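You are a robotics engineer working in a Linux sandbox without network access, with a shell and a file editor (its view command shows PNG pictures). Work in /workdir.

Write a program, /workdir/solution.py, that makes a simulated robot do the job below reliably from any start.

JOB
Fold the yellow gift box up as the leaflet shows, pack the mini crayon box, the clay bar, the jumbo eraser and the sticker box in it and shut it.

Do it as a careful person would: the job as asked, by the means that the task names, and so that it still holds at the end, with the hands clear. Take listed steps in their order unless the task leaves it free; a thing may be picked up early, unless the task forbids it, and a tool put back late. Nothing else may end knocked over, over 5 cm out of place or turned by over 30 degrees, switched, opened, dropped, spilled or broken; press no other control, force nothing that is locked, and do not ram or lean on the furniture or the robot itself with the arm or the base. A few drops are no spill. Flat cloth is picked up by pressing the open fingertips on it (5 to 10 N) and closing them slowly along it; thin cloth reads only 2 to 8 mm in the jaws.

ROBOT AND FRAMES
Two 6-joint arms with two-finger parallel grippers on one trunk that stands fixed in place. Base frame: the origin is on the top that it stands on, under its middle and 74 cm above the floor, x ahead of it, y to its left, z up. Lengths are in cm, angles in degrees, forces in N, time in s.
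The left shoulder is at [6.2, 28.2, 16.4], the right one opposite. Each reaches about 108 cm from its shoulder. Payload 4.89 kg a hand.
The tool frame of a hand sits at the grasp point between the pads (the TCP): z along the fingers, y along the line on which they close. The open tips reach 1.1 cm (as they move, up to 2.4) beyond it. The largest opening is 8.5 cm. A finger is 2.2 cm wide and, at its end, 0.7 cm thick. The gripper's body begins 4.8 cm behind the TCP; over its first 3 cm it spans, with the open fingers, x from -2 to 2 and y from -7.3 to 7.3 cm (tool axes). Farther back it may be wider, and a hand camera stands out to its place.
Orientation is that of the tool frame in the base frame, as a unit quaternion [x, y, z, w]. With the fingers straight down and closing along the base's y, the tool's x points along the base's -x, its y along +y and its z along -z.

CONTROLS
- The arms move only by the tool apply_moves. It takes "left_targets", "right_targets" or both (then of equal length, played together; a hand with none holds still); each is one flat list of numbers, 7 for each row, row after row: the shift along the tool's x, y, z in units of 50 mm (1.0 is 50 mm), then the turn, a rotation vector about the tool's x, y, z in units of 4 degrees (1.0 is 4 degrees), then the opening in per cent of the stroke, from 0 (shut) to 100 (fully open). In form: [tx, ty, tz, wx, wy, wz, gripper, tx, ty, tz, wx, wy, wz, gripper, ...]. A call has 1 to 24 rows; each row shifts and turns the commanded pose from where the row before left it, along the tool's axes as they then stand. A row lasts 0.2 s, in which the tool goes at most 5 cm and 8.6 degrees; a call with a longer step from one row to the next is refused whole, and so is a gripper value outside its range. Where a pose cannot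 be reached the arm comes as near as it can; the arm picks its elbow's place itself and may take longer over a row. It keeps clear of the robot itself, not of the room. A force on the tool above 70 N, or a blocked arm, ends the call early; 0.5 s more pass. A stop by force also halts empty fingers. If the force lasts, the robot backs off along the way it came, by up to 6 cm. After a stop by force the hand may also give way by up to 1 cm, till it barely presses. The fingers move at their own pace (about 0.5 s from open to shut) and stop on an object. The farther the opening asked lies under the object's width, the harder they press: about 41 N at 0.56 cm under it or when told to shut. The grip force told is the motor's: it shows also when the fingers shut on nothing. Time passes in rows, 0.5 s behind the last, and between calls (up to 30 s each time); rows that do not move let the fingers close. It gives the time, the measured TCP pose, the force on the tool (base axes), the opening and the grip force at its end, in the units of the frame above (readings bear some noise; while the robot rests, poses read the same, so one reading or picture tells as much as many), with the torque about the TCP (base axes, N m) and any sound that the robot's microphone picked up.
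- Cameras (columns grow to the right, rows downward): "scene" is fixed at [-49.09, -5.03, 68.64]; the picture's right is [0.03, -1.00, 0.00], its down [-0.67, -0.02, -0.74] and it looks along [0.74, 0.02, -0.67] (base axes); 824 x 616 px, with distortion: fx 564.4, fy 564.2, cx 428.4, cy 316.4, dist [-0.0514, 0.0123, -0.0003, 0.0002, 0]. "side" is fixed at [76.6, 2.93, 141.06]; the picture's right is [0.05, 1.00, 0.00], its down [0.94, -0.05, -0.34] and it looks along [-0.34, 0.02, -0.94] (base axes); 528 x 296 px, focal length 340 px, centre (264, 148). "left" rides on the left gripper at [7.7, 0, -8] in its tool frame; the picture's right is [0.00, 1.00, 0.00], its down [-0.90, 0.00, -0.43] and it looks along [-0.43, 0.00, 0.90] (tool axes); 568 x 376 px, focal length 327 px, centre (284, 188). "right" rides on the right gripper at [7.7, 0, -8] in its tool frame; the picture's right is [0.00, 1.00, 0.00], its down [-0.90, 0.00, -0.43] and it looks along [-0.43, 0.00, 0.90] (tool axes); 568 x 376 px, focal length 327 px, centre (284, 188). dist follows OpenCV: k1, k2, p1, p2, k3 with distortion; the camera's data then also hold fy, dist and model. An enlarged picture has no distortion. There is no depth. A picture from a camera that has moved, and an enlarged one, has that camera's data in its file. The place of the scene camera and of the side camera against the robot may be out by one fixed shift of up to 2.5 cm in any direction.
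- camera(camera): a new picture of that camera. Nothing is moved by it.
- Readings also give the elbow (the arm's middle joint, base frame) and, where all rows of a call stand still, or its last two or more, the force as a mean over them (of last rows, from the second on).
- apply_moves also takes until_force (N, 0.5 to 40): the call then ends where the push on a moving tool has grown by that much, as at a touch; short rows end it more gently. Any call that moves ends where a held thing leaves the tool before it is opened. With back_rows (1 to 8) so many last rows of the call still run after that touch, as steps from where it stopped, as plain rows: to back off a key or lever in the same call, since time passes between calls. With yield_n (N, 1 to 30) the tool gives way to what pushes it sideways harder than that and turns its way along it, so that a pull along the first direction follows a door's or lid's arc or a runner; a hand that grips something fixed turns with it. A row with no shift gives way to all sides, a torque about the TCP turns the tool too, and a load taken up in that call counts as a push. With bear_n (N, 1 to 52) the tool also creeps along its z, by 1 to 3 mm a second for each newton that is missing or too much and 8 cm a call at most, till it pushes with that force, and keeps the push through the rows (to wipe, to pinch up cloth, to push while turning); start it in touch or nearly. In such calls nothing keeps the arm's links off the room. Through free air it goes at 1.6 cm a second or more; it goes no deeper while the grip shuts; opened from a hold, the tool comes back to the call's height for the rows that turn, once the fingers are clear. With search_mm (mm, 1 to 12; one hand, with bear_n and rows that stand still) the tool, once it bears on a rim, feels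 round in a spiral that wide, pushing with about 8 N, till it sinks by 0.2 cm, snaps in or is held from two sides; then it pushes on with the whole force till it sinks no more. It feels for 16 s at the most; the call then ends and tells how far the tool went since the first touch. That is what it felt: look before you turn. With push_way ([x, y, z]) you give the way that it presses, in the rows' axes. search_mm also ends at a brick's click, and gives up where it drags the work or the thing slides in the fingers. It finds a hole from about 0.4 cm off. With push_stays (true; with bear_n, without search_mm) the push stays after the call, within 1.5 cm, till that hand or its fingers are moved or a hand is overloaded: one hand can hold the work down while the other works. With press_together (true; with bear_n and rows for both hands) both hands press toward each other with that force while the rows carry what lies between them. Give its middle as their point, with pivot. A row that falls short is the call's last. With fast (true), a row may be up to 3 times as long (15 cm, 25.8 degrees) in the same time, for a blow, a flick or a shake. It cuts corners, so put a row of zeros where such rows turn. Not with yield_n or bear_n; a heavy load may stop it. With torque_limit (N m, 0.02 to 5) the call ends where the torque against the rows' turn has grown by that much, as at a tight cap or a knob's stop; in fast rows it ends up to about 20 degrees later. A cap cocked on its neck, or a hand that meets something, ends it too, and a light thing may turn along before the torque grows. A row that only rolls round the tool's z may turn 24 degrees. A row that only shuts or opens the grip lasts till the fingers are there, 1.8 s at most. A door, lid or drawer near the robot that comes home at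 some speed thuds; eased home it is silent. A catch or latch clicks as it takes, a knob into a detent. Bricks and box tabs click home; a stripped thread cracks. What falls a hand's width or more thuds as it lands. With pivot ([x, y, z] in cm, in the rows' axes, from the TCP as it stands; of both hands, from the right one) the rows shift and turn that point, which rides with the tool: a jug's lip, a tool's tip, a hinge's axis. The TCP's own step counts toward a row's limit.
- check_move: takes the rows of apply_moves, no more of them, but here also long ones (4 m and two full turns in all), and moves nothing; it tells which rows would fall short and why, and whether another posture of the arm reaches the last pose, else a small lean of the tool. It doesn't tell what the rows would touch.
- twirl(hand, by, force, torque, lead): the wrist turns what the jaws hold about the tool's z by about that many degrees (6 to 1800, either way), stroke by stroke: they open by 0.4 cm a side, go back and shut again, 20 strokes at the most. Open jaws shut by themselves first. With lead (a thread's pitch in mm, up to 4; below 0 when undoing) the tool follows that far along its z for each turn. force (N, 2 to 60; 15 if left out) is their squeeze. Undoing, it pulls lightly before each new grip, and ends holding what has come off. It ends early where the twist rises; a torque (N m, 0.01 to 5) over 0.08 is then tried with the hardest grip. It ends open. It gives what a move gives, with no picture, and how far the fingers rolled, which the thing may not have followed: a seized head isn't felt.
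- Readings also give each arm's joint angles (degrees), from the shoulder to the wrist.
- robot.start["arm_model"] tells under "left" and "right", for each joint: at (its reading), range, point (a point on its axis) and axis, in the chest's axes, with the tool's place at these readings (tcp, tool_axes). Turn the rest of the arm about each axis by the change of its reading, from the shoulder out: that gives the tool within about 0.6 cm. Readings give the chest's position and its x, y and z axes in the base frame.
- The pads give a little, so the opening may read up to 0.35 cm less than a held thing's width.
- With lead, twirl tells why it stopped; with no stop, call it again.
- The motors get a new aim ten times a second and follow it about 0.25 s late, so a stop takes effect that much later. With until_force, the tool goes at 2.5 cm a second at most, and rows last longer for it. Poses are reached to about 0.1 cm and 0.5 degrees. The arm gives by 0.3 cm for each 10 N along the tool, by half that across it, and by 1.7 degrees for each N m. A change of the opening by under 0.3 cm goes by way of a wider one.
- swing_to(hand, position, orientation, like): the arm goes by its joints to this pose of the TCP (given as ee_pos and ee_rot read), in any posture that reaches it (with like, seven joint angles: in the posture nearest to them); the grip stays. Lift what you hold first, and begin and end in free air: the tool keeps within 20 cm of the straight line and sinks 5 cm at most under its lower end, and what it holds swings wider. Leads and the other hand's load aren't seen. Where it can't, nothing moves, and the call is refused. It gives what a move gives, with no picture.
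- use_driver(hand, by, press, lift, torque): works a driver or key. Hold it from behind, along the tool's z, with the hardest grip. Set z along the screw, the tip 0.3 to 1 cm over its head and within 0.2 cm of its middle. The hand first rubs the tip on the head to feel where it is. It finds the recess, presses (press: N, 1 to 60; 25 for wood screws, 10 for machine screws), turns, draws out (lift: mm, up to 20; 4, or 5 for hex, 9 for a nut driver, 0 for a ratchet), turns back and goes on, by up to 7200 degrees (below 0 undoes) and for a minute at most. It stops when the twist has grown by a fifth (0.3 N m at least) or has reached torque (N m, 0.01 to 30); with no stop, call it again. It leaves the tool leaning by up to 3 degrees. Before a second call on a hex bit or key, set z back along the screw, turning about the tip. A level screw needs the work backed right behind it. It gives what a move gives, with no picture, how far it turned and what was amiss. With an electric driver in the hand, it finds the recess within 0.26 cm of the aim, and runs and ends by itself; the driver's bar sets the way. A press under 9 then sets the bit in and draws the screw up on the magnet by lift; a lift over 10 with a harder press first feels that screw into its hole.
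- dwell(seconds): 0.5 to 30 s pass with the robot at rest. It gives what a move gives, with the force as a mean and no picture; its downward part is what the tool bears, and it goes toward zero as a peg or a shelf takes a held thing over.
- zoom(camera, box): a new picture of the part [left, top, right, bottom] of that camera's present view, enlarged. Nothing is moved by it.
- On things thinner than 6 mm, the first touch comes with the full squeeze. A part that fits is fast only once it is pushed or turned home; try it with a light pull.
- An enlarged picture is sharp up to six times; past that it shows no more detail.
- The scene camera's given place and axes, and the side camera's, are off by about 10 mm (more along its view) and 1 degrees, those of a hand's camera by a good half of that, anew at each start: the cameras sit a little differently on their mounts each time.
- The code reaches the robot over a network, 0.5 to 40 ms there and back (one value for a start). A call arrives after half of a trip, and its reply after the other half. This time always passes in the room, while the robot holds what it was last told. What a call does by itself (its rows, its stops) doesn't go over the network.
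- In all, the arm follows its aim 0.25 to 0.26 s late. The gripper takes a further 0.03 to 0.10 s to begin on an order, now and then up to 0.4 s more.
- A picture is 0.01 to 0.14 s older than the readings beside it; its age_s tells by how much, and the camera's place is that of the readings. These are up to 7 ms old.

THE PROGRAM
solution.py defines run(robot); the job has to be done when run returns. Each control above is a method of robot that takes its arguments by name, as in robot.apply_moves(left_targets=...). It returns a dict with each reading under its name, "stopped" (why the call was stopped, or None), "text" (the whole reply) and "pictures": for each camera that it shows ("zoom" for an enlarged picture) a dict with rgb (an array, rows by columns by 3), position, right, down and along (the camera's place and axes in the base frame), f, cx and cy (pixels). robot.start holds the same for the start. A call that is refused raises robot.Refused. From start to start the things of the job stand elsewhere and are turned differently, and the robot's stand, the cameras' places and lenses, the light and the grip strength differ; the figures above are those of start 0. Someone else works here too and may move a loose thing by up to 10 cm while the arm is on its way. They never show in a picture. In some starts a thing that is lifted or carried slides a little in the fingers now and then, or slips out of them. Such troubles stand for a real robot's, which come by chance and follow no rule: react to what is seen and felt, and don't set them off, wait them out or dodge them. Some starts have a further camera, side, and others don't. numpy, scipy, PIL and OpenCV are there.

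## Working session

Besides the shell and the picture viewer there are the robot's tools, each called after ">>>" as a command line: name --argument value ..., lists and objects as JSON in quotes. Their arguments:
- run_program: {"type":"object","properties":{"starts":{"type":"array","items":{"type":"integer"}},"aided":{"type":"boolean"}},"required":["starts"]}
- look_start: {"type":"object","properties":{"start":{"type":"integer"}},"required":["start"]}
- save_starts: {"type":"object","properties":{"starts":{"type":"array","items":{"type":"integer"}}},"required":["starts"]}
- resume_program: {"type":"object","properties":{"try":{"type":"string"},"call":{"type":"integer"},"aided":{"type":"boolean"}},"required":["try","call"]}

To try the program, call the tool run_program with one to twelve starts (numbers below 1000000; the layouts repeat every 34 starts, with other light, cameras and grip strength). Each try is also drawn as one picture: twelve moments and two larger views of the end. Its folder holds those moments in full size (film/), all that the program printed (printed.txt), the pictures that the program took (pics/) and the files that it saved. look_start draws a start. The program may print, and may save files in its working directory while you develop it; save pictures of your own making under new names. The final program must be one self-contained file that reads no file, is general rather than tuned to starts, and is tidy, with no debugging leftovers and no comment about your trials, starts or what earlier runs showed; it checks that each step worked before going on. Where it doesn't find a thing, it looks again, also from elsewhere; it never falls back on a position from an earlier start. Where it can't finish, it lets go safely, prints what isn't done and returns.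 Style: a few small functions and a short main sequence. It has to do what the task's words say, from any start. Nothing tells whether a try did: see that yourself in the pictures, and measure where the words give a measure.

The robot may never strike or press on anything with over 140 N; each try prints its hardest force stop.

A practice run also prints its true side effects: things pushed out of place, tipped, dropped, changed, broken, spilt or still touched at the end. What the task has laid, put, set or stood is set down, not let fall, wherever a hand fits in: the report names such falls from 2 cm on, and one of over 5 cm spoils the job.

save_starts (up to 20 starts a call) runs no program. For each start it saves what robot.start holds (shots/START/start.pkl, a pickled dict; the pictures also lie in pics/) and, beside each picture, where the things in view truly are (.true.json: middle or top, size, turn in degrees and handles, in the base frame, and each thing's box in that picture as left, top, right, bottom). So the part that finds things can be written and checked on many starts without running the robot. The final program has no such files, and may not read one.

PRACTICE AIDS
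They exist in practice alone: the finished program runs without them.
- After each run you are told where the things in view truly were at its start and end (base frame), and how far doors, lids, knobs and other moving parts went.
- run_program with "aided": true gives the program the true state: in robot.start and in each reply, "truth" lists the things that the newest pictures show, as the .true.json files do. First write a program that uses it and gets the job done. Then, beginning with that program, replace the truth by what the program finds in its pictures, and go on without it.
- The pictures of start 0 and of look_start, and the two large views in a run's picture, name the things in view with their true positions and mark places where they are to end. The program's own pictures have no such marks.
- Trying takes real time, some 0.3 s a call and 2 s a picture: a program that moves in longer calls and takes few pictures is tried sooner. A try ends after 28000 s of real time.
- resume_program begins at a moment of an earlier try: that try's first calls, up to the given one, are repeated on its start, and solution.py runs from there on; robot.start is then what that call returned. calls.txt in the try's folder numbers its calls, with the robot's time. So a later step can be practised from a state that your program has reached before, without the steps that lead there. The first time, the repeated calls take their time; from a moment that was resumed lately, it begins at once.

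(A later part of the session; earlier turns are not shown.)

```bash
cd /workdir && cat src/c_moves.py
```

```text
# ---------------------------------------------------------------- making room

PARKING = (34, -25)
FOLDING_PLACE = Frame(30, 6, 25)
PACKING_PLACE = Frame(42, -1.5, -25)
FINISHING_PLACE = np.array([7, 19, 0])
LEFT_OUT_OF_THE_WAY = (np.array([58, 32, 34]), stance(0), 0)
PIVOT = np.array([-13, 0, 0])
KEEP_AWAY = [(0, 0, 14), (-3.4, 9.4, 14), (6.5, 28.2, 11.5), (6, 42, 16)]  # the camera post and the left arm: x, y, radius


class Rig:
    """Both arms, the eye, and where the box and the tray were last seen."""

    def __init__(self, robot):
        self.left = Arm(robot, 'left', -40, (np.array([42, 30, 20]), stance(-60), 0))
        self.right = Arm(robot, 'right', 50, (np.array([40, -18, 20]), stance(60), 0))
        self.eye = Eye(self.right)
        self.box = self.tray = self.tray_home = self.last_look = None

    def keep_above(self, height):
        self.left.headroom = self.right.headroom = height

    def find_tray(self, near, height=36, learn=False):
        self.tray = self.eye.find(TRAY, range(0, 180, 4), (*near[:2], height, 75), learn=learn)

    def find_box(self, shape, over, height, yaw=90, tilt=20):
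        """Clear the view and find the box anew from above a point of its middle line."""
        self.last_look = (shape, over, height, yaw, tilt)
        self.right.rise()
        self.left.rest()
        place = (*self.box.world([over, 0, 0])[:2], height, self.box.angle + yaw)
        self.box = self.eye.find(shape, self.box.angle + np.arange(-40, 41, 4), place, tilt=tilt)

    def find_open_box(self):
        self.find_box(RIM, 1, 32, 180, 14)

    def sees_card(self, *points):
        return self.eye.sees_card(self.box, *points)


def survey(rig):
    rig.left.travel(LEFT_OUT_OF_THE_WAY)
    rig.find_tray((39, -8), 48, learn=True)
    rig.find_tray(rig.tray.origin, learn=True)
    rig.tray_home = rig.tray


def slide_tray(rig, goal):
    """Pinch the tray's rim and slide it to a frame."""
    rig.find_tray(rig.tray.origin)
    arm, tray = rig.right, rig.tray
    side = round((wrap(tray.angle, 45, 90) - tray.angle) / 90) * 90
    rim, rotation = unit(side) * [9.8, 8.3, 0] + UP * .65, stance(wrap(tray.angle + side + 90, 50, 180) - tray.angle)
    arm.approach(tray.reach(rim + UP * 1.2, rotation, 2.4))
    need(not arm.follow([tray.reach(rim, rotation, 2.4)], step=.5, until_force=12), 'a finger lands on the tray')
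    arm.grip(0)
    need(.12 < arm.gap() < .6, 'the rim of the tray is not in the jaws')
    rig.tray = Frame(*goal.pose[:2], wrap(goal.angle, tray.angle, 180))
    arm.follow([rig.tray.reach(rim + UP * .03, rotation)], step=2)
    arm.grip(2.4)
    rig.find_tray(goal.origin)
    need(np.linalg.norm(goal.origin - rig.tray.origin) < 2 and abs(wrap(goal.angle - rig.tray.angle, 0, 180)) < 10,
         'the tray is not where it was put')


def park_tray(rig):
    slide_tray(rig, Frame(*PARKING, rig.tray_home.angle))


def drag_blank(arm, box, way, turn):
    """Drag the flat box with the fingertips, from a point that leaves them room to slip and helps it turn."""
    distance = np.linalg.norm(way)
    heading = way @ box.axes / distance

    def merit(choice):
        point, length = choice
        x, y, _ = box.world(point)
        crowding = max(radius - np.hypot(max(x - x0, 0), y - y0) for x0, y0, radius in KEEP_AWAY)
        room = min(cv2.pointPolygonTest(np.float32(BLANK.outline), tuple(end[:2]), True)
                   for end in (point, point + heading * length * .55))
        lever = point - [-4, 0, 0]
        return (length - 10 * max(crowding, 0) - 10 * max(1.8 - room, 0) - .1 * np.linalg.norm(lever)
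                - .3 * abs(np.cross(lever, heading)[2] - turn / 3))
    point, length = max(((np.array([u, v, .3]), min(length, distance))
                         for u in range(-24, 16) for v in range(-11, 12) for length in (4, 8, 12)), key=merit)
    arm.hold(box, point, stance(60 - box.angle, -30 - box.angle, 25), 12)
    arm.shift(way / distance * length * 1.25, step=1, bear_n=12, push_way=list(arm.aim[1].T @ -UP))


def turn_blank(arm, box, by):
    """Push the side edge of the inner wall round; the flat box turns about the back wall."""
    side = np.sign(by)

    def at(angle, v, z):
        point = PIVOT + about(UP, angle) @ ([15.3, -side * v, z] - PIVOT)
        return box.reach(point, stance(angle), 0, (0, .42 * side))
    arm.approach(at(0, 9.5, .9))
    over_table = arm.follow([at(0, 9.5, -.4)], step=.2, until_force=3)
    arm.follow([at(angle, 8.1, -.07 if over_table else -.4) for angle in np.linspace(0, by, int(abs(by) / 2) + 2)])
    arm.follow([at(by, 9, .3)])


def find_blank(rig, near, learn=False):
    """Look from as close to the left arm as the camera may go, tilted towards a point."""
    tilt = np.clip(18 + (near - [20, 12, 0]) @ unit(130), 10, 36)
    return rig.eye.find(BLANK, range(-150, 210, 4), (20, 12, 48, -50), tilt=tilt, learn=learn)


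def place_blank(rig):
    """Bring the flat box to where both hands get at all its flaps."""
    rig.keep_above(3)
    box = find_blank(rig, np.array([8, 18, 0]), learn=True)
    for _ in range(10):
        turn = FOLDING_PLACE.angle - box.angle
        way = FOLDING_PLACE.world(PIVOT) - box.world(PIVOT) + [0, max(.16 * turn, -.03 * turn), 0]
        past_shoulder = box.world([15.3, 9.5, 0])[0] - 22.5
        way[0] = max(way[0], 2.5 - past_shoulder)
        if abs(turn) <= 4 and np.linalg.norm(way) <= 1.5:
            rig.keep_above(9)
            places = [(*box.world([-4, v, 0])[:2], 40, box.angle + yaw) for v, yaw in ((2, -90), (-2, 90))]
            rig.box = rig.eye.find(BLANK, [box.angle], *places, learn=True)
            return
        rig.right.rest()
        if abs(turn) > 4 and np.linalg.norm(way) < 4 and past_shoulder > 0:
            turn_blank(rig.right, box, np.clip(turn * 1.1, -40, 40))
        else:
            drag_blank(rig.right, box, way, turn)
        rig.right.rest()
        box = find_blank(rig, box.world([-6, 0, 0]))
    raise Trouble('the flat box does not come to the folding place')


# ---------------------------------------------------------------- folding

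def flap_point(hinge, inward, radius, angle, behind):
    """The point at a radius from the hinge on a flap folded by an angle, somewhat behind the middle of the card."""
    cos, sin, _ = unit(angle)
    return [*hinge, .15] - unit(inward) * (radius * cos + behind * sin) + UP * (radius * sin - behind * cos)


def raise_flap(arm, box, hinge, inward, length, angle, seconds=7):
    """Prise a flat flap up by its edge, get behind it and press it over. It springs back to 0.6 of that angle."""
    push, error = box.axes @ unit(inward), 0.0

    def at(radius, fold, lift=0.0):
        point = flap_point(hinge, inward, radius, fold, .17) + unit(inward) * error + UP * lift
        return box.reach(point, stance(inward), 0, (-1.1, 0))

    def come_beside_edge():
        arm.follow([at(length + 1.2, 0, .3), at(length + .8, 0, .15)], step=.3)
        arm.follow([at(length + .4, 0)], step=.2)

    def meets_edge(depth):
        arm.follow([at(length - depth, 0)], step=.15)
        return -arm.force() @ push > 5

    def prise(bite):
        arm.follow([at(length - bite, fold) for fold in (0, *np.linspace(3, 72, 13))], step=.6)
        held = np.linalg.norm(arm.force()) > 4
        arm.follow([at(length + .5, 72), at(length + 1.2, 50), at(length + 1.2, 22)])
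        return held
    arm.approach(at(length + 1.2, 0, 1))
    come_beside_edge()
    if meets_edge(.3) or meets_edge(.6):
        error = np.clip((arm.pose()[0] - at(length, 0)[0]) @ push, -.3, .3)
    if not prise(.5):
        come_beside_edge()
        prise(.7)
    arm.follow([at(length, fold, -1.1) for fold in range(26, 78, 10)]
               + [at(length - 1.1, fold) for fold in np.linspace(84, angle, 8)])
    arm.wait(seconds)
    arm.follow([at(length - 1.1, fold) for fold in np.linspace(angle, angle * .4, 5)])
    arm.rise()


def fold_side(rig, side):
    holder, folder = (rig.left, rig.right)[::-side]
    rig.right.rest()
    holder.hold(rig.box, [0, -2 * side, .3], stance(180, 90, 25) if side < 0 else stance(0, -90, 20), 25)
    raise_flap(folder, rig.box, (-.5, side * 8.65), -90 * side, 4.75, 137)
    rig.find_box(STRIP, -4, 40)
    need(not rig.sees_card([9.5, side * 11.9, .3]), 'the side wall does not stand')


def fold_ear(arm, box, end, side):
    """Sweep an ear well past square. The fingers push low and lean away, so that its side wall stays upright."""
    yaw = 180 if end > 0 else 0

    def at(angle, off=0.0, lift=0.0):
        along, outward = unit(angle) * [end, -side, 0], unit(90 - angle) * [end, side, 0]
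        thickness = abs(outward) @ [1.1, .42, 0]
        point = [end * 6.8, side * 8.8, .85 + lift] + along * 3.8 + outward * (.15 + thickness + off)
        return box.reach(point, stance(yaw, np.degrees(np.arctan2(outward[1], outward[0])), 13))
    arm.approach(at(0, 1.5, .7))
    arm.follow([at(0, 1)], step=.5)
    arm.follow([at(angle) for angle in np.linspace(0, 150, 16)])
    arm.wait(6)
    arm.follow([at(angle) for angle in np.linspace(150, 70, 6)])


def hold_base(rig):
    rig.right.hold(rig.box, [-4.5, 0, .3], stance(90, 180, 30), 25)


def fold_front_ears(rig):
    hold_base(rig)
    for side in (1, -1):
        fold_ear(rig.left, rig.box, 1, side)
    rig.find_box(LID, -8, 38)
    need(not rig.sees_card([12.4, 10.1, .3], [12.4, -10.1, .3]), 'a front ear is not folded in')


def raise_front_wall(rig):
    """Pinch the inner wall and carry it on an arc, so that the crease at the base breaks."""
    arm, box = rig.left, rig.box
    hold_base(rig)
    raise_flap(arm, box, (12, 0), 180, 5.3, 100, seconds=3)

    def at(wall, inner, along=2.7, opening=0.0):
        u, z, _ = [7.15, .15, 0] + unit(wall) * 4.8 + unit(inner) * along
        return box.reach([u, 0, z], stance(-90, 0, 90 - inner), opening)
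    arm.travel(at(0, 62, 8, 3.6))
    arm.follow([at(0, 62, opening=3.6)], step=1.5)
    arm.follow([at(0, 62)] * 2)
    need(.1 < arm.gap() < .7, 'the inner wall is not in the jaws')
    arm.follow([at(wall, 62 + wall * .48) for wall in np.linspace(7.5, 90, 12)], step=.6, turn=4)
    arm.wait(5)
    arm.follow([at(wall, 105) for wall in (80, 70, 60)])
    arm.grip(3.6)
    arm.follow([at(60, 105, 7, 3.6)])
    rig.find_box(LID, -8, 38)
    need(not rig.sees_card([16.5, 0, .3]), 'the front wall is not up')


def jaw(box, u, z, lean, opening, finger=-1):
    """Jaws that close along u, left of the middle, with the pad of the rear (-1) or front (1) finger at a point."""
    return box.reach([u, 3.5, z], stance(-90, 0, lean), opening, (0, finger * opening / 2))


ROLL = [(11.8, 7.6, 40), (10.6, 7.55, 40), (7.8, 8.1, 40), (5.7, 7.9, 40), (4.3, 6.9, 40), (3.8, 5.5, 32),
        (3.75, 3.8, 25), (4.4, 2.2, 10), (4.5, 1.4, 3)]


def roll_inner_wall(arm, box):
    """Roll the inner wall over the ears and pinch it against the front wall."""
    arm.travel(jaw(box, 12.5, 11.5, 40, 4.3))
    arm.follow([jaw(box, u, z, lean, 4.3) for u, z, lean in ROLL], step=.5, turn=3)

    def outside(lean, width, z):
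        return jaw(box, 7.3 - 3.5 * np.sin(np.radians(lean)), z, lean, width, 1)
    arm.follow([outside(0, 3.2, 1.2), outside(-12, 3.6, 1.25)], step=.5, turn=4)
    arm.follow([(*outside(-12, 2.8, 1.25)[:2], 0)] * 3)
    for lean in (-8, -4, 0):
        arm.follow([(*outside(lean, arm.gap(), 1.35)[:2], 0)] * 2, turn=4)
    need(.7 < arm.gap() < 1.2, 'the inner wall does not lie against the front wall')


def lock_inner_wall(rig):
    """Bear on the wall top while the jaws squeeze and ease the inner wall, till its tabs click into the base."""
    hold_base(rig)
    roll_inner_wall(rig.left, rig.box)
    rig.right.hold(rig.box, [6.7, -6, 5.3], stance(90, -90, 30), 15)
    for squeezes in range(8):
        rig.left.grip(1.25)
        if 'click' in rig.left.heard + rig.right.heard:
            break
        rig.right.bear(15 + squeezes % 3 * 6)
        rig.left.grip(0)
    else:
        raise Trouble('the tabs of the inner wall do not click in')
    rig.right.bear(30)
    rig.left.grip(2.6)
    rig.find_box(LID, -8, 38)
    need(not rig.sees_card([10.6, 0, .3]), 'the front wall does not stand')


def fold_back_ears(rig):
    rig.right.rest()
    rig.left.hold(rig.box, [6.85, 0, 5.05], stance(180, 0, 20), 25)
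    for side in (-1, 1):
        fold_ear(rig.right, rig.box, -1, side)
    rig.find_box(LID, -1, 38)
    need(not rig.sees_card([-11.6, 9.7, .3], [-11.6, -9.7, .3]), 'a back ear is not folded in')


def side_grip(box, tipped, lean, opening=0.0):
    """The jaws on the right side wall, with the box tipped about its back crease."""
    return box.reach([-7.15, -8.65, .15] + about([0, -1, 0], tipped) @ [7.6, 0, 2], stance(180, 0, lean - tipped), opening)


def take_side_wall(arm, box, tipped, lean):
    position, rotation, opening = side_grip(box, tipped, lean, 3.4)
    arm.rise()
    arm.travel((position - rotation[:, 2] * 9, rotation, opening))
    arm.follow([(position, rotation, opening)], step=2)
    arm.follow([side_grip(box, tipped, lean)] * 2)
    need(.1 < arm.gap() < .6, 'the side wall is not in the jaws')


def leave_side_wall(arm):
    arm.grip(3.4)
    arm.shift(arm.aim[1][:, 2] * -9)


def hold_lid(rig):
    rig.left.hold(rig.box, [-20, 3, .3], stance(-150, 90, 25), 25)


def fold_back_wall(rig):
    """Slide the box to the packing place and tip it up against its lid, which creases the back wall."""
    arm, ahead = rig.right, rig.box.moved(6, 0)
    take_side_wall(arm, rig.box, 0, 30)
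    rig.box = box = PACKING_PLACE
    arm.follow([side_grip(Frame(*pose), 0, 30) for pose in np.linspace(ahead.pose, box.pose, 12)], step=2)
    hold_lid(rig)
    arm.follow([side_grip(box, tipped, 30) for tipped in np.linspace(5, 90, 18)])
    arm.wait(6)
    arm.follow([side_grip(box, tipped, 30) for tipped in np.linspace(85, 50, 8)])
    leave_side_wall(arm)
    rig.keep_above(17)
    rig.find_box(LID, -16, 40)
    need(rig.sees_card([-.5, -8, 12]), 'the back wall is not creased')


def look_at_lid(rig):
    rig.last_look = None
    rig.right.rise()
    rig.left.rest()
    rig.eye.look(*rig.box.world([-22, 0, 0])[:2], 40, rig.box.angle, 12)


def fold_right_lid_flap(rig):
    rig.right.rest()
    hold_lid(rig)
    raise_flap(rig.right, rig.box, (-20, -8.2), 90, 3.9, 160)
    look_at_lid(rig)
    need(not rig.sees_card([-20, -10.6, .3]), 'the flap does not stand')


def fold_left_lid_flap(rig):
    rig.right.hold(rig.box, [-17, -2, .3], stance(90, 0, 20), 30)
    raise_flap(rig.left, rig.box, (-20, 8.2), -90, 3.9, 160)
    look_at_lid(rig)
    need(not rig.sees_card([-20, 10.6, .3]), 'the flap does not stand')


def fold_tuck(rig):
    """The tuck stays short of square, for its spring holds the lid shut."""
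    rig.right.hold(rig.box, [-17, -2, .3], stance(90, 0, 20), 30)
    raise_flap(rig.left, rig.box, (-25.2, 2), 0, 3.9, 108)
    look_at_lid(rig)
    need(not rig.sees_card([-28.5, 0, .3]), 'the tuck does not stand')


def tip_back(rig):
    """Set the box down on its base, unless it has sunk back by itself and its lid stands up."""
    look_at_lid(rig)
    if not rig.sees_card([-18, 10.8, .3]):
        take_side_wall(rig.right, rig.box, 39, 39)
        rig.right.follow([side_grip(rig.box, tipped, 30 + tipped * 9 / 39) for tipped in np.linspace(39, 0, 8)])
        leave_side_wall(rig.right)
    rig.find_open_box()
```

```bash
cd /workdir && cat src/b_vision.py
```

```text
# ---------------------------------------------------------------- shapes and colours

def mirrored(half):
    return np.array(half + [(u, -v) for u, v in reversed(half)], float)


def oblong(length, width):
    return mirrored([(length / 2, width / 2), (-length / 2, width / 2)])


class Shape:
    """An anticlockwise outline at one height, and points with normals on those sides of it that show."""

    def __init__(self, name, outline, height, colour, shows=lambda u, v: True):
        self.name, self.outline, self.height, self.colour = name, outline, height, colour
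        points, normals = [], []
        for a, b in zip(outline, np.roll(outline, -1, axis=0)):
            length = np.linalg.norm(b - a)
            if shows(*(a + b) / 2):
                for along in np.arange(.6, length - .59, .6):
                    points.append([*(a + (b - a) * along / length), height])
                    normals.append([(b - a)[1] / length, (a - b)[0] / length, 0])
        self.points, self.normals = np.array(points), np.array(normals)


def yellow(rgb):
    """Above zero on the card."""
    return (np.minimum(rgb[..., 0], rgb[..., 1]) - rgb[..., 2]) / (rgb.sum(-1) + 20) - .16


def blue(rgb):
    """Above zero on the tray."""
    return (rgb[..., 2] - rgb[..., 0]) / (rgb.sum(-1) + 20) - .09


INNER_WALL_EDGE = [(17.4, 8.05), (12.6, 8.3)]
SIDE_EDGE = [(12.9, 8.85), (12.9, 12.2), (11.2, 13.25), (6.9, 13.25), (6.8, 13.45),
             (-6.8, 13.45), (-6.9, 13.25), (-10.4, 13.25), (-12.3, 12.15), (-12.3, 8.85)]
LID_EDGE = [(-12.5, 8.3), (-13.1, 9.6), (-14.6, 10.9), (-16.8, 12.1), (-22.95, 12.1), (-24.4, 8.3),
            (-25.2, 8.3), (-25.2, 7.6), (-29.15, 6.5)]
BLANK = Shape('flat box', mirrored(INNER_WALL_EDGE + SIDE_EDGE + LID_EDGE), .3, yellow)
STRIP = Shape('box', BLANK.outline, .3, yellow, lambda u, v: not -12.6 < u < 14)
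LID = Shape('lid', BLANK.outline, .3, yellow, lambda u, v: u < -12.6)
RIM = Shape('open box', oblong(14.6, 17.1), 5.0, yellow, lambda u, v: u > -1)
SHUT = Shape('shut box', oblong(14.6, 17.1), 5.1, yellow)
TRAY = Shape('tray', oblong(20, 17), 1.2, blue)

Good = namedtuple('Good', 'name length width hues place')
GOODS = [Good('mini crayon box', 6.0, 4.5, (105, 165), (-3.0, 2.6)),
         Good('clay bar', 5.5, 3.2, (3, 30), (-3.2, -3.3)),
         Good('jumbo eraser', 4.2, 2.6, (312, 355), (2.9, 3.2)),
         Good('sticker box', 4.5, 4.0, (245, 300), (2.7, -2.8))]
FINGERS_IN_PICTURE = np.array([(228, 212), (340, 212), (355, 285), (425, 285), (530, 376), (38, 376), (143, 285), (213, 285)])


# ---------------------------------------------------------------- seeing

class View:
    """One picture of a hand camera. A mounting error is three shifts, three turns and a change of focal length."""

    def __init__(self, picture):
        self.picture = picture
        self.rgb = picture['rgb'].astype(np.float32)
        cv2.fillPoly(self.rgb, [FINGERS_IN_PICTURE], (0, 0, 0))

    def camera(self, error):
        axes = np.array([self.picture[name] for name in ('right', 'down', 'along')], float).T
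        return (self.picture['position'] + axes @ error[:3], axes @ about(error[3:6], 1),
                self.picture['f'] * (1 + error[6]), np.array([self.picture['cx'], self.picture['cy']]))

    def pixels(self, points, error):
        position, axes, focal, centre = self.camera(error)
        rays = (points - position) @ axes
        return centre + focal * rays[..., :2] / np.maximum(rays[..., 2:], 1e-3)

    def ground(self, pixels, height, error):
        position, axes, focal, centre = self.camera(error)
        rays = np.c_[(pixels - centre) / focal, np.ones(len(pixels))] @ axes.T
        return position + rays * (height - position[2]) / rays[:, 2:]

    def colours(self, points, error):
        """The colours at a two-dimensional array of points; black where they are not in view."""
        pixels = (self.pixels(points, error) - .5).astype(np.float32)
        return cv2.remap(self.rgb, pixels[..., 0], pixels[..., 1], cv2.INTER_LINEAR)


def grid(centre, radius, height, pitch):
    steps = np.arange(-radius, radius + pitch / 2, pitch)
    x, y = np.meshgrid(centre[0] + steps, centre[1] + steps)
    return np.dstack([x, y, np.full_like(x, height)])


class Eye:
    """The right hand's camera. It learns its mounting error from the flat things of known size that it sees."""

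    SPREAD = np.array([.5, .5, .5, .5, .5, .5, .005])

    def __init__(self, arm):
        self.arm, self.error, self.sightings, self.view = arm, np.zeros(7), [], None

    def look(self, x, y, height, yaw, tilt):
        """A picture from a camera position. At a tilt of 25 it looks straight down; less shows more behind the fingers."""
        rotation = stance(yaw, yaw, tilt)
        self.arm.rise()
        self.arm.travel((np.array([x, y, height]) - rotation @ [7.7, 0, -8], rotation, 0))
        self.arm.wait(.5)
        self.view = View(self.arm.robot.camera(camera=self.arm.name)['pictures'][self.arm.name])
        return self.view

    def search(self, view, shape, centre, angles):
        """The rough frame in which most of a shape's sides have its colour within and none without, or None."""
        pitch, half = .5, int(np.linalg.norm(shape.outline, axis=1).max() + 3) * 2
        points = grid(centre, 25 + half * pitch, shape.height, pitch)
        rgb = view.colours(points, self.error)
        votes = np.float32(np.where(shape.colour(rgb) > 0, 1, -1) * (rgb.max(-1) > 30))
        best = (.25, None)
        for angle in angles:
            pattern = np.zeros((2 * half + 1,) * 2, np.float32)
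            for off in (-2, -1.5, -1, -.5, .5, 1, 1.5, 2):
                column, row, _ = np.int32(np.round(Frame(0, 0, angle).world(shape.points + off * shape.normals) / pitch)).T
                np.add.at(pattern, (row + half, column + half), -np.sign(off) / len(row) / 8)
            _, score, _, (column, row) = cv2.minMaxLoc(cv2.matchTemplate(votes, pattern, cv2.TM_CCORR))
            if score > best[0]:
                best = (score, Frame(*points[row + half, column + half, :2], angle))
        return best[1]

    def edges(self, view, shape, frame, span):
        """Where the shape's sides really are in the picture: the indices of its points, and their pixels."""
        offsets = np.arange(-span - .5, span + .51, .05)
        lines = frame.world(shape.points[:, None] + offsets[:, None] * shape.normals[:, None])
        rgb = view.colours(lines, self.error)
        level, light = shape.colour(rgb), rgb.sum(-1)
        found, places = [], []
        for i in range(len(lines)):
            steps = [k for k in range(10, len(offsets) - 11) if level[i, k] > 0 >= level[i, k + 1]
                     and level[i, k - 10:k].min() > 0 > level[i, k + 2:k + 11].max()
                     and light[i, k + 10] > .6 * light[i, k - 10]]
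            if steps:
                k = min(steps, key=lambda k: abs(offsets[k]))
                found.append(i)
                places.append(lines[i, k] + (lines[i, k + 1] - lines[i, k]) * level[i, k] / (level[i, k] - level[i, k + 1]))
        return found, view.pixels(np.reshape(places, (-1, 3)), self.error)

    @staticmethod
    def misfit(sighting, pose, error):
        shape, traces = sighting
        return np.concatenate([((Frame(*pose).local(view.ground(pixels, shape.height, error)) - shape.points[found])
                                * shape.normals[found]).sum(1) for view, found, pixels in traces]) / .15

    def fit(self, views, shape, frame, learn=False):
        """The exact frame of a shape from a rough one, or None if it is not there."""
        for span in (1.6, .8, .4):
            sighting = (shape, [(view, *self.edges(view, shape, frame, span)) for view in views])
            if sum(len(found) for _, found, _ in sighting[1]) < .35 * len(shape.points):
                return None
            known = (self.sightings if learn else []) + [(sighting, frame.pose)]
            before, spread = (np.zeros(7), self.SPREAD) if learn else (self.error, self.SPREAD * 1e-3)

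            def residuals(x):
                misfits = [self.misfit(seen, pose, before + x[:7] * spread)
                           for (seen, _), pose in zip(known, x[7:].reshape(-1, 3))]
                return np.concatenate([x[:7], *(.5 * m / (1 + m * m) ** .25 for m in misfits)])

            x = least_squares(residuals, np.r_[(self.error - before) / spread, np.ravel([pose for _, pose in known])]).x
            self.error, frame = before + x[:7] * spread, Frame(*x[-3:])
        if learn:
            self.sightings = self.sightings[-3:] + [(sighting, frame.pose)]
        return frame

    def find(self, shape, angles, *places, tilt=20, learn=False):
        """The frame of a shape as seen from these camera places, or else from others near them."""
        for detour in ([0, 0, 0, 0], [3, -4, 7, 0], [7, 2, 4, -20]):
            views = [self.look(*np.add(place, detour), tilt) for place in places]
            frame = self.search(views[0], shape, places[0][:2], angles)
            frame = frame and self.fit(views, shape, frame, learn)
            if frame:
                return frame
        raise Trouble(f'the {shape.name} is not to be seen')

    def sees_card(self, frame, *points):
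        """Whether the last picture shows card at any of these points."""
        return (yellow(self.view.colours(frame.world([points]), self.error)) > 0).any()

    def spot(self, good):
        """The frame of one of the goods, if the last picture shows all of its top."""
        points = grid(self.view.picture['position'], 22, 1.4, .1)
        hue, saturation, light = cv2.split(cv2.cvtColor(self.view.colours(points, self.error), cv2.COLOR_RGB2HSV))
        mask = np.uint8((good.hues[0] < hue) & (hue < good.hues[1]) & (saturation > .2) & (light > 25))
        mask = cv2.morphologyEx(mask, cv2.MORPH_OPEN, np.ones((3, 3)))
        for contour in cv2.findContours(mask, cv2.RETR_EXTERNAL, cv2.CHAIN_APPROX_SIMPLE)[0]:
            (x, y), size, angle = cv2.minAreaRect(np.float32(points[contour[:, 0, 1], contour[:, 0, 0], :2]))
            excess = np.sort(size) - [good.width, good.length]
            if -.5 < excess.min() and excess.max() < .9:
                return Frame(x, y, angle + 90 * (size[0] < size[1]))
        return None
```

```bash
cd /workdir && cat src/d_pack.py; cat dev.py; cat tr.py
```

```text
# ---------------------------------------------------------------- packing

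def find_good(rig, good, *frames):
    """Look for one of the goods over each of these frames, from several sides because the wrappers gleam."""
    for aside in ([0, 0, 0], [6, 0, 0], [0, 6, 0], [0, -6, 0], [-4, 3, 0]):
        for frame in frames:
            rig.eye.look(*(frame.origin + aside)[:2], 34, 120, 14)
            found = rig.eye.spot(good)
            if found:
                return found
    raise Trouble(f'the {good.name} is not to be seen')


def lies_inside(good, frame, box):
    """Whether it lies clear of where the flaps of the lid come down."""
    corners = box.local(frame.world(np.c_[oblong(good.length, good.width), np.zeros(4)]))[:, :2]
    return (corners > [-7.3, -7.6]).all() and (corners < [5.8, 7.6]).all()


def carry(arm, good, frame, box):
    """Take one of the goods by its long sides and set it down in the box."""
    grasp, rotation, _ = frame.reach([0, 0, .8], stance(wrap(frame.angle, 75, 180) - frame.angle), good.width)
    arm.approach((grasp + UP * 3, rotation, good.width + 2.2))
    need(not arm.shift(UP * -3, step=1, until_force=6), f'a finger lands beside the {good.name} on something')
    arm.grip(good.width - .7)
    need(abs(arm.gap() - good.width) < .6, f'the {good.name} is not in the jaws')
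    goal, rotation, _ = box.reach([*good.place, .7], stance(180), good.width)
    try:
        arm.shift(UP * 5.8, step=2)
        arm.travel((goal + UP * 5.9, rotation, good.width - .7))
    finally:
        if arm.gap() > good.width - .5:
            arm.shift(UP * -6.4, step=.5, until_force=3)
        arm.grip(good.width + 1)


def pack(rig, good):
    carry(rig.right, good, find_good(rig, good, rig.tray, rig.box), rig.box)
    rig.find_open_box()
    frame = rig.eye.spot(good) or find_good(rig, good, rig.box, rig.tray)
    need(lies_inside(good, frame, rig.box), f'the {good.name} does not lie in its place')


# ---------------------------------------------------------------- shutting

def lid_point(wall, lid, along, behind=.15):
    """The point (u, z) at a distance along the lid, for given folds of the back wall and the lid."""
    return (flap_point((-7.15, 0), 0, 4.85, wall, 0) + flap_point((0, 0), 0, along, wall + lid, behind) - UP * .15)[::2]


def swing_lid(arm, box):
    """Bring the lid over with the rear finger while the front finger steers the tuck in behind the front wall."""
    span = 3.5

    def at(point, lean, opening):
        return jaw(box, *point, lean, opening)

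    def behind_edge(angle):
        bend = (angle - 32) / 11.6
        return lid_point(angle - bend, bend, 13.2) + [-.3, -1.6]

    def on_tuck(lid, tuck):
        ahead, below, _ = about(UP, tuck) @ [2.3, -.15, 0] + [0, .15, 0]
        back = np.sqrt(span ** 2 - below ** 2)
        return at(lid_point(90, lid, 13.2 + ahead - back), np.degrees(np.arctan2(below, back)) - 90 + lid, span)
    arm.rise()
    arm.travel(at(behind_edge(32) + [-2, 9], -15, 0))
    arm.follow([at(behind_edge(32) + [-2, 0], -15, 0)], step=3)
    arm.follow([at(behind_edge(angle), -3 - angle * .3, 0) for angle in np.linspace(32, 90, 9)]
               + [at(lid_point(90, lid, 11.3, .4), -35, 0) for lid in (12, 24, 36, 46)])
    arm.follow([at(lid_point(90, 54, 11.3), -36, opening) for opening in np.linspace(0, span, 7)])
    arm.follow([on_tuck(lid, tuck) for lid, tuck in (
        (54, 45), (54, 60), (55, 75), (56, 90), (58, 103), (62, 110), (70, 110), (73, 107), (76, 103))], step=.6, turn=4)
    arm.follow([at(lid_point(90, lid, 10.3), lean, span) for lid, lean in ((77, 10), (82, -10), (90, -10))], step=.6, turn=4)


def shut(rig):
    """Shut the lid, then sight across it from the side to see that it stays down."""
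    rig.right.hold(rig.box, [6.4, -5.5, 5.05], about([1, 0, 0], 15) @ stance(180, 0, 22), 18, spot=(-1.1, 0))
    swing_lid(rig.left, rig.box)
    rig.left.wait(8)
    rig.find_box(SHUT, 0, 36, 180, 14)
    rig.eye.look(*rig.box.world([-3, -17, 0])[:2], 24, rig.box.angle + 90, -25)
    need(not rig.sees_card([5.5, 8.2, 6.2]), 'the lid does not stay shut')


def push_aside(rig):
    """Push the shut box back with open fingers till the tray's own place is free."""
    box, home = rig.box, rig.tray_home
    way = FINISHING_PLACE - box.origin
    stops = [box.origin + way * part for part in np.linspace(0, 1, 20)]
    stop = next((stop for stop in stops[10:] if np.linalg.norm(stop - home.origin) > 26), stops[-1])
    heading = np.degrees(np.arctan2(-way[1], -way[0]))

    def at(frame, u):
        return frame.reach([u, 0, 2], stance(180, 0, 15), 7.5, (-1.1, 0))
    rig.right.approach(at(box, 9))
    rig.right.follow([at(box, 7.4), at(Frame(*stops[4][:2], heading), 7.4), at(Frame(*stop[:2], heading), 7.4),
                      at(Frame(*stop[:2], heading), 12)], step=1.5)
    rig.eye.look(*home.origin[:2], 36, 75, 20)
    need(not rig.eye.sees_card(home, *np.c_[oblong(16, 13), np.zeros(4)]), 'the box is in the way of the tray')


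def return_tray(rig):
    slide_tray(rig, rig.tray_home)


# ---------------------------------------------------------------- the job

STEPS = [('find the tray', survey),
         ('slide the tray aside', park_tray),
         ('lay out the flat box', place_blank),
         ('raise the right side wall', partial(fold_side, side=-1)),
         ('raise the left side wall', partial(fold_side, side=1)),
         ('fold in the front ears', fold_front_ears),
         ('raise the front wall', raise_front_wall),
         ('lock the inner wall', lock_inner_wall),
         ('fold in the back ears', fold_back_ears),
         ('crease the back wall', fold_back_wall),
         ('fold the right flap of the lid', fold_right_lid_flap),
         ('fold the left flap of the lid', fold_left_lid_flap),
         ('fold the tuck', fold_tuck),
         ('tip the box back', tip_back),
         *[(f'pack the {good.name}', partial(pack, good=good)) for good in GOODS],
         ('shut the lid', shut),
         ('push the box aside', push_aside),
         ('slide the tray back', return_tray)]


def attempt(rig, step, errors):
    """Do a step. If it fails, let go, find the box anew and try again. Tells whether it worked."""
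    for _ in range(4):
        try:
            step(rig)
            return True
        except errors as error:
            print(f'Trouble: {error}.')
        for arm in (rig.left, rig.right):
            with suppress(*errors):
                arm.let_go()
        if rig.last_look:
            with suppress(*errors):
                rig.find_box(*rig.last_look)
    return False


def run(robot):
    rig, errors = Rig(robot), (Trouble, robot.Refused)
    for index, (_, step) in enumerate(STEPS):
        if not attempt(rig, step, errors):
            print('Not done: ' + ', '.join(name for name, _ in STEPS[index:]) + '.')
            break
    else:
        print('The box is folded, packed and shut.')
    for arm in (rig.left, rig.right):
        with suppress(*errors):
            arm.rest()


# ======== DEV ========
import sys, traceback, json, time
T0=time.time()
np.set_printoptions(precision=2, suppress=True, linewidth=200)
SH={'left side':'Ls','right side':'Rs','left front ear':'Lfe','right front ear':'Rfe','left back ear':'Lbe','right back ear':'Rbe','front wall':'F','wall top':'T','inner wall':'I','back wall':'B','lid':'Lid','left lid wing':'Lw','right lid wing':'Rw','lid flap':'Tk'}
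LOG=open('log.txt','w'); MV=open('moves.txt','w')
def log(*a): print(*a,file=LOG,flush=True)
RIG=[]; TRUTH={}; CALL=[0]; VERB=[False]
class Spy:
    def __init__(s,r): s.r=r; s.start=r.start; s.Refused=r.Refused
    def __getattr__(s,n):
        def f(**k):
            r=getattr(s.r,n)(**k); CALL[0]+=1
            if n=='camera':
                TRUTH.clear(); TRUTH.update({t['name']:t for t in r.get('truth',[])})
            else:
                h='left' if 'left_targets' in k else 'right'
                odd=[l[:170] for l in r['text'].split('\n') if any(w in l for w in ('heard','out of reach','stopped in')) and 'as much as was asked' not in l]
                if odd: log('  !!',CALL[0],f"t{r['time']:.0f}",odd)
                if n=='dwell' and k['seconds']>1: log('  dwell',CALL[0],r['left_ft_force'],r['right_ft_force'])
                if n=='apply_moves':
                    R_=Rotation.from_quat(r[h+'_ee_rot']).as_matrix(); b=RIG[0].box if RIG else None; tp=np.array(r[h+'_ee_pos'])+R_[:,2]*tip_length(r[h+'_finger_gap']); F=np.array(r[h+'_ft_force'])
                    print(CALL[0],f"t{r['time']:.0f}",h[0],len(k[h+'_targets'])//7,'tip',b.local(tp) if b else tp,'F',(F@b.axes if b else F).round(1),'gap',r[h+'_finger_gap'],r['stopped'] or '',file=MV,flush=True)
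                if VERB[0] and n=='apply_moves': log('    mv',CALL[0],h,len(k[h+'_targets'])//7,r[h+'_ee_pos'],r[h+'_ft_force'],r[h+'_finger_gap'])
            return r
        return f
def angles(): return ' '.join(f"{SH.get(k[16:],k[16:])}={v['now']:.0f}" for k,v in sorted(TRUTH.items()) if 'now' in v and abs(v['now'])>1.5)
def err(shape,fr):
    isbox=getattr(shape,'colour',0) is yellow
    t=TRUTH.get({'tray':'blue goods tray'}.get(shape.name,shape.name)) or (TRUTH.get('yellow gift box') if isbox else None)
    if not t or fr is None: return ''
    a=t['yaw']-(0 if shape.name=='tray' else 90); c=np.array(t['centre'])
    if isbox and t.get('tilt',0)>10: c=c+unit(a)*7.15*(1-np.cos(np.radians(t['tilt'])))
    return f"err {(fr.origin-c*[1,1,0])@fr.axes[:,:2]} {wrap(fr.angle-a,0,180):.1f}"
_find=Eye.find
def find_(s,shape,*a,**k):
    f=_find(s,shape,*a,**k); log(' find',CALL[0],shape.name,f.pose,err(shape,f),angles(),s.error*[1,1,1,1,1,1,100] if k.get('learn') else ''); return f
Eye.find=find_
_spot=Eye.spot
def spot_(s,good):
    f=_spot(s,good); log(' spot',CALL[0],good.name,f and f.pose,err(good,f)); return f
Eye.spot=spot_
def traced(n):
    g=globals()[n]
    def f(*a,**k):
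        log(n,'@',CALL[0],f'{time.time()-T0:.0f}s'); r=g(*a,**k)
        if isinstance(r,(float,bool,np.bool_)): log('  ->',round(float(r),2))
        return r
    globals()[n]=f
for n in 'drag_blank turn_blank raise_flap fold_ear roll_inner_wall take_side_wall swing_lid'.split(): traced(n)
_sees=Eye.sees_card
def sees_(s,fr,*pts):
    c=s.view.colours(fr.world([pts]),s.error); log(' sees',yellow(c)[0],'HIDDEN' if (c.max(-1)<25).any() else '',angles()); return _sees(s,fr,*pts)
Eye.sees_card=sees_
def peek(rig,tag='',cams=('scene','right','left')):
    T={}
    for c in cams: rig.right.robot.camera(camera=c); T.update(TRUTH)
    TRUTH.update(T); t=T.get('yellow gift box',{}); log('##',tag,t.get('centre'),t.get('yaw',90)-90,t.get('tilt'),angles())
def state(rig):
    p=lambda f:f and f.pose.round(2).tolist()
    return dict(box=p(rig.box),tray=p(rig.tray),home=p(rig.tray_home),error=rig.eye.error.round(4).tolist(),room=rig.left.headroom,heard=rig.left.heard+rig.right.heard)
def restore(rig,st):
    f=lambda p:p and Frame(*p)
    rig.box,rig.tray,rig.tray_home=f(st['box']),f(st['tray']),f(st['home']); rig.eye.error=np.array(st['error']); rig.keep_above(st['room']); rig.left.heard=st['heard']
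    for a in (rig.left,rig.right):
        if a.gap()<.3: a.aim=(*a.aim[:2],0)
STF=open('states.txt','w'); RESUME={}; STOP=[None]
def wrapstep(name,step):
    def f(rig):
        RIG[:]=[rig]
        if RESUME: CALL[0]=RESUME['call']; restore(rig,RESUME); RESUME.clear()
        if name==STOP[0]: raise SystemExit
        log('*',name,'@',CALL[0],f'{time.time()-T0:.0f}s'); print('*',name,file=MV); print(json.dumps(dict(state(rig),step=name,call=CALL[0])),file=STF,flush=True)
        try: step(rig)
        except Exception:
            log('FAIL',[f'{f.name}:{f.lineno}' for f in traceback.extract_tb(sys.exc_info()[2]) if f.name!='f'],repr(sys.exc_info()[1])); peek(rig,'fail'); raise
    return f
_run=run
def run(robot):
    try:
        if 'trial' in globals():
            rig=Rig(Spy(robot)); RIG[:]=[rig]; trial(rig); raise SystemExit
        names=[n for n,_ in STEPS]
        STEPS[:]=[(n,wrapstep(n,f)) for n,f in STEPS][names.index(RESUME['step']) if RESUME else 0:]
        _run(Spy(robot))
    except SystemExit: print('partial trial ended')
RESUME.update(json.loads('''{"box": [31.01, 5.13, 27.37], "tray": [33.32, -24.74, 114.46], "home": [34.49, 5.03, 115.59], "error": [0.3086, 0.5019, 0.1889, -0.2564, -0.1399, 0.0566, -0.0016], "room": 9, "heard": "", "step": "lock the inner wall", "call": 285}'''))
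def trial(rig):
    CALL[0]=RESUME['call']; restore(rig,RESUME); arm,box=rig.left,rig.box
    hold_base(rig)
    arm.travel(jaw(box, 12.5, 11.5, 40, 4.3))
    for w in ROLL:
        arm.follow([jaw(box,*w,4.3)],step=.5,turn=3)
        if w[0]<10: peek(rig,f'{w} {arm.force()@box.axes} {arm.gap()}',('left','right'))
```

```bash
cd /workdir && cat runs/055_start10/log.txt | cut -c1-220; echo; cat runs/054_start10/log.txt | cut -c1-200 | grep -v dwell
```

```text
## (7.8, 8.1, 40) [ 0.62 -0.55  0.5 ] 4.33 [31.1, 5.3, 0.1] 28.0 0 F=68 I=4 Lfe=91 Ls=74 Rfe=88 Rs=76 T=45
## (5.7, 7.9, 40) [ 0.89 -0.24  0.2 ] 4.33 [31.1, 5.3, 0.1] 28.0 0 F=79 I=4 Lfe=91 Ls=74 Rfe=88 Rs=76 T=49
## (4.3, 6.9, 40) [ 0.22 -0.23  2.1 ] 4.34 [31.1, 5.4, 0.1] 28.0 0 F=85 I=8 Lfe=100 Ls=76 Rfe=98 Rs=78 T=60
## (3.8, 5.5, 32) [-1.51  0.78  5.4 ] 4.41 [31.1, 5.4, 0.1] 28.0 0 F=86 I=12 Lfe=109 Ls=82 Rfe=105 Rs=83 T=74
## (3.75, 3.8, 25) [-0.41  2.91 20.4 ] 4.59 [31.1, 5.4, 0.1] 28.0 0 F=86 I=15 Lfe=110 Ls=92 Rfe=103 Rs=91 T=88
## (4.4, 2.2, 10) [-6.35  6.66 40.7 ] 4.87 [31.1, 5.4, 0.1] 28.0 0 F=91 I=80 Lfe=108 Ls=92 Rfe=94 Rs=84 T=40
## (4.5, 1.4, 3) [-25.49   9.93  49.2 ] 5.47 [31.1, 5.4, 0.1] 28.0 0 F=91 I=80 Lfe=107 Ls=92 Rfe=94 Rs=84 T=41

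* find the tray @ 0 0s
 find 4 tray [ 34.61   5.01 115.65] err [-0.62  0.07] -0.4  [ 0.    0.02 -0.18 -0.07  0.07  0.01 -0.09]
 find 7 tray [ 34.49   5.03 115.59] err [-0.55  0.16] -0.4  [ 0.    0.01 -0.11 -0.13  0.11  0.01 -0.08]
* slide the tray aside @ 7 7s
 find 10 tray [ 34.5    5.03 115.72] err [-0.56  0.15] -0.3  
 find 20 tray [ 33.32 -24.74 114.46] err [-0.5   0.21] -0.5  
* lay out the flat box @ 20 22s
 find 23 flat box [ 7.26 17.8  83.37] err [0.36 0.38] -0.6  [ 0.    0.13 -0.08 -0.14  0.24  0.    0.02]
drag_blank @ 24 29s
 find 34 flat box [19.16 18.13 72.26] err [0.34 0.36] -0.7  
drag_blank @ 35 49s
 find 45 flat box [26.93 15.51 60.32] err [0.18 0.3 ] -0.7  
turn_blank @ 46 69s
 find 55 flat box [27.02 15.51 59.89] err [0.27 0.36] -1.1  
turn_blank @ 56 85s
 find 65 flat box [27.87 15.03 57.07] err [0.21 0.29] -0.9 I=-2 
turn_blank @ 66 103s
 find 75 flat box [29.46 13.73 50.74] err [0.1 0.4] -0.3 I=-2 T=-2 
turn_blank @ 76 119s
 find 85 flat box [29.45 13.77 50.75] err [0.13 0.43] -0.3 I=-2 T=-2 
turn_blank @ 86 136s
 find 95 flat box [29.64 13.72 50.26] err [0.22 0.39] -0.7 I=-2 T=-2 
turn_blank @ 96 151s
 find 105 flat box [30.18 13.38 48.7 ] err [0.14 0.42] -0.3 I=-2 T=-2 
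drag_blank @ 106 166s
 find 116 flat box [26.86 10.95 47.06] err [0.17 0.48] -0.9  
turn_blank @ 117 183s
 find 126 flat box [28.6   8.56 38.03] err [0.12 0.48] -1.0  
FAIL ['place_blank:522'] Trouble('the flat box does not come to the folding place')
## fail [28.8, 8.1, 0.2] 39.0 0 
* lay out the flat box @ 129 200s
 find 132 flat box [28.45  8.27 37.99] err [-0.18  0.35] -1.0  [-0.01  0.25 -0.06 -0.04  0.21  0.02  0.06]
turn_blank @ 133 205s
 find 142 flat box [28.9   8.27 36.96] err [0.06 0.42] -1.0  
turn_blank @ 143 219s
 find 152 flat box [29.14  8.07 36.21] err [0.09 0.39] -0.8  
turn_blank @ 153 234s
 find 162 flat box [29.56  7.66 34.28] err [0.   0.43] -0.7  
turn_blank @ 163 249s
 find 172 flat box [30.47  6.22 29.32] err [-0.05  0.39] -0.7  
turn_blank @ 173 263s
 find 182 flat box [30.67  5.59 26.82] err [-0.07  0.36] -0.2  
 find 189 flat box [30.93  5.2  26.8 ] err [-0.02 -0.11] -0.2  [ 0.31  0.5   0.19 -0.26 -0.14  0.06 -0.16]
* raise the right side wall @ 189 282s
raise_flap @ 194 291s
 find 210 box [30.9   5.33 27.05] err [-0.03 -0.07] -1.0 Ls=79 
 sees [-0.15]  Ls=79
* raise the left side wall @ 210 326s
raise_flap @ 215 332s
 find 232 box [31.09  5.13 27.41] err [-0.04 -0.06] -0.6 Ls=79 Rs=79 
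 sees [-0.14]  Ls=79 Rs=79
* fold in the front ears @ 232 365s
fold_ear @ 236 370s
fold_ear @ 242 390s
 find 256 lid [31.1   5.02 27.24] err [-0.08 -0.16] -0.8 Ls=74 Rfe=88 Rs=76 
 sees [-0.11 -0.14]  Ls=74 Rfe=88 Rs=76
* raise the front wall @ 256 414s
raise_flap @ 260 420s
 find 285 lid [31.01  5.13 27.37] err [-0.07 -0.16] -0.6 F=50 I=2 Ls=74 Rfe=88 Rs=76 T=40 
 sees [-0.1]  F=50 I=2 Ls=74 Rfe=88 Rs=76 T=40
* lock the inner wall @ 285 481s
roll_inner_wall @ 289 487s
  !! 292 t550 ['stopped in row 15 (left hand): the force on the tool passed its limit at 73 N (the readings are from after the stop); the commanded pose is now the measured one']
FAIL ['lock_inner_wall:651', 'roll_inner_wall:635', 'follow:140', 'need:25'] Trouble('the left hand was stopped (stopped in row 15 (left hand): the force on the tool passed its limit at 73 N (the read
## fail [31.2, 5.3, 0.2] 28.0 0 F=91 I=30 Lfe=111 Ls=85 Rfe=109 Rs=85 T=62
 find 302 lid [31.15  5.07 27.2 ] err [-0.01 -0.14] -0.8 F=52 I=19 Ls=79 Rfe=88 Rs=79 T=41 
* lock the inner wall @ 302 512s
roll_inner_wall @ 306 518s
  !! 320 t588 ['heard: click, click']
 find 329 lid [31.48  5.12 26.86] err [-0.1  -0.15] -1.1 F=89 I=88 Ls=89 Rfe=90 Rs=89 T=91 
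 sees [-0.14]  F=89 I=88 Ls=89 Rfe=90 Rs=89 T=91
* fold in the back ears @ 329 570s
fold_ear @ 334 580s
fold_ear @ 340 602s
 find 353 lid [31.56  5.13 26.88] err [-0.11 -0.14] -1.1 F=89 I=88 Lbe=90 Lfe=90 Ls=89 Rbe=92 Rfe=90 Rs=89 T=91 
 sees [-0.15 -0.14]  F=89 I=88 Lbe=90 Lfe=90 Ls=89 Rbe=92 Rfe=90 Rs=89 T=91
* crease the back wall @ 353 631s
take_side_wall @ 353 631s
 find 372 lid [ 42.03  -1.86 -26.03] err [-0.01 -0.4 ] -1.0 F=89 I=88 Lfe=90 Ls=90 Rbe=90 Rfe=90 Rs=89 T=91 
 sees [0.11]  F=89 I=88 Lfe=90 Ls=90 Rbe=90 Rfe=90 Rs=89 T=91
* fold the right flap of the lid @ 372 681s
raise_flap @ 377 691s
 sees [-0.14]  F=89 I=88 Lfe=90 Lw=90 Ls=90 Rbe=90 Rfe=90 Rs=89 T=91
* fold the left flap of the lid @ 393 730s
raise_flap @ 397 738s
 sees [-0.14]  F=89 I=88 Lfe=90 Lw=90 Ls=90 Rbe=90 Rfe=90 Rw=91 Rs=89 T=91
* fold the tuck @ 414 775s
raise_flap @ 418 782s
 sees [-0.14]  F=89 I=88 Lfe=90 Lw=90 Ls=90 Rbe=90 Rfe=90 Rw=91 Rs=89 T=91
* tip the box back @ 439 834s
 sees [-0.14]  F=89 I=88 Lfe=90 Lw=90 Ls=90 Rbe=90 Rfe=90 Rw=91 Rs=89 T=91
take_side_wall @ 442 836s
 find 454 open box [ 42.22  -1.55 -26.43] err [-0.01  0.05] -0.4 B=39 Lbe=88 Lw=90 Ls=90 Tk=60 Rbe=90 Rw=91 Rs=89 T=91 
* pack the mini crayon box @ 454 852s
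 spot 457 mini crayon box [ 31.73 -29.85  24.23] err [-0.17  0.02] -0.8
 find 469 open box [ 42.22  -1.53 -26.43] err [-0.01  0.07] -0.4 B=39 Lbe=88 Lw=90 Ls=90 Tk=60 Rbe=90 Rw=91 Rs=89 T=91 
 spot 469 mini crayon box [ 40.57   2.01 153.43] err [ 0.08 -0.08] 0.4
* pack the clay bar @ 469 874s
 spot 472 clay bar [ 27.9  -21.64  25.2 ] err [-0.07  0.1 ] 0.2
 find 484 open box [ 42.24  -1.55 -26.41] err [0.01 0.07] -0.4 B=39 Lbe=88 Lw=90 Ls=90 Tk=60 Rbe=90 Rw=91 Rs=89 T=91 
 spot 484 clay bar [ 37.4   -3.01 152.53] err [ 0.13 -0.03] -0.5
* pack the jumbo eraser @ 484 895s
 spot 487 jumbo eraser [ 38.83 -26.59  24.44] err [ 0.03 -0.  ] -0.6
 find 499 open box [ 42.23  -1.54 -26.43] err [0.   0.07] -0.4 B=39 Lbe=88 Lw=90 Ls=90 Tk=60 Rbe=90 Rw=91 Rs=89 T=91 
 spot 499 jumbo eraser [ 46.39  -0.05 152.65] err [-0.06 -0.09] -1.3
* pack the sticker box @ 499 916s
 spot 502 sticker box [ 35.03 -18.39  26.57] err [0.17 0.04] 1.6
 find 514 open box [ 42.23  -1.54 -26.43] err [-0.    0.07] -0.4 B=39 Lbe=88 Lw=90 Ls=90 Tk=60 Rbe=90 Rw=91 Rs=89 T=91 
 spot 514 sticker box [ 43.63  -5.33 152.65] err [0.04 0.06] -0.3
* shut the lid @ 514 938s
swing_lid @ 518 942s
 find 532 shut box [ 42.18  -1.55 -26.5 ] err [-0.04  0.04] -0.5 B=87 Lbe=89 Lw=89 Ls=90 Lid=93 Tk=86 Rbe=89 Rw=90 Rs=89 T=91 
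 sees [-0.03]  B=87 F=89 I=88 Lbe=89 Lfe=90 Lw=89 Ls=90 Lid=93 Tk=86 T=91
* push the box aside @ 535 987s
 sees [-0.15 -0.14 -0.14 -0.16] HIDDEN F=89 I=88 Lfe=90 Lw=89 Lid=93 Tk=86 Rfe=90 Rw=90 Rs=89 T=91
* slide the tray back @ 543 1000s
 find 546 tray [ 33.34 -24.17 114.29] err [ 0.01 -0.05] -0.7 F=89 I=88 Lid=93 Tk=86 Rbe=89 Rfe=90 Rw=90 Rs=89 T=91 
 find 556 tray [ 34.51   5.33 114.37] err [ 0.03 -0.02] -0.6 F=89 I=88 Lfe=90 Lid=93 Tk=86 Rfe=90 Rw=90 Rs=89 T=91 
```

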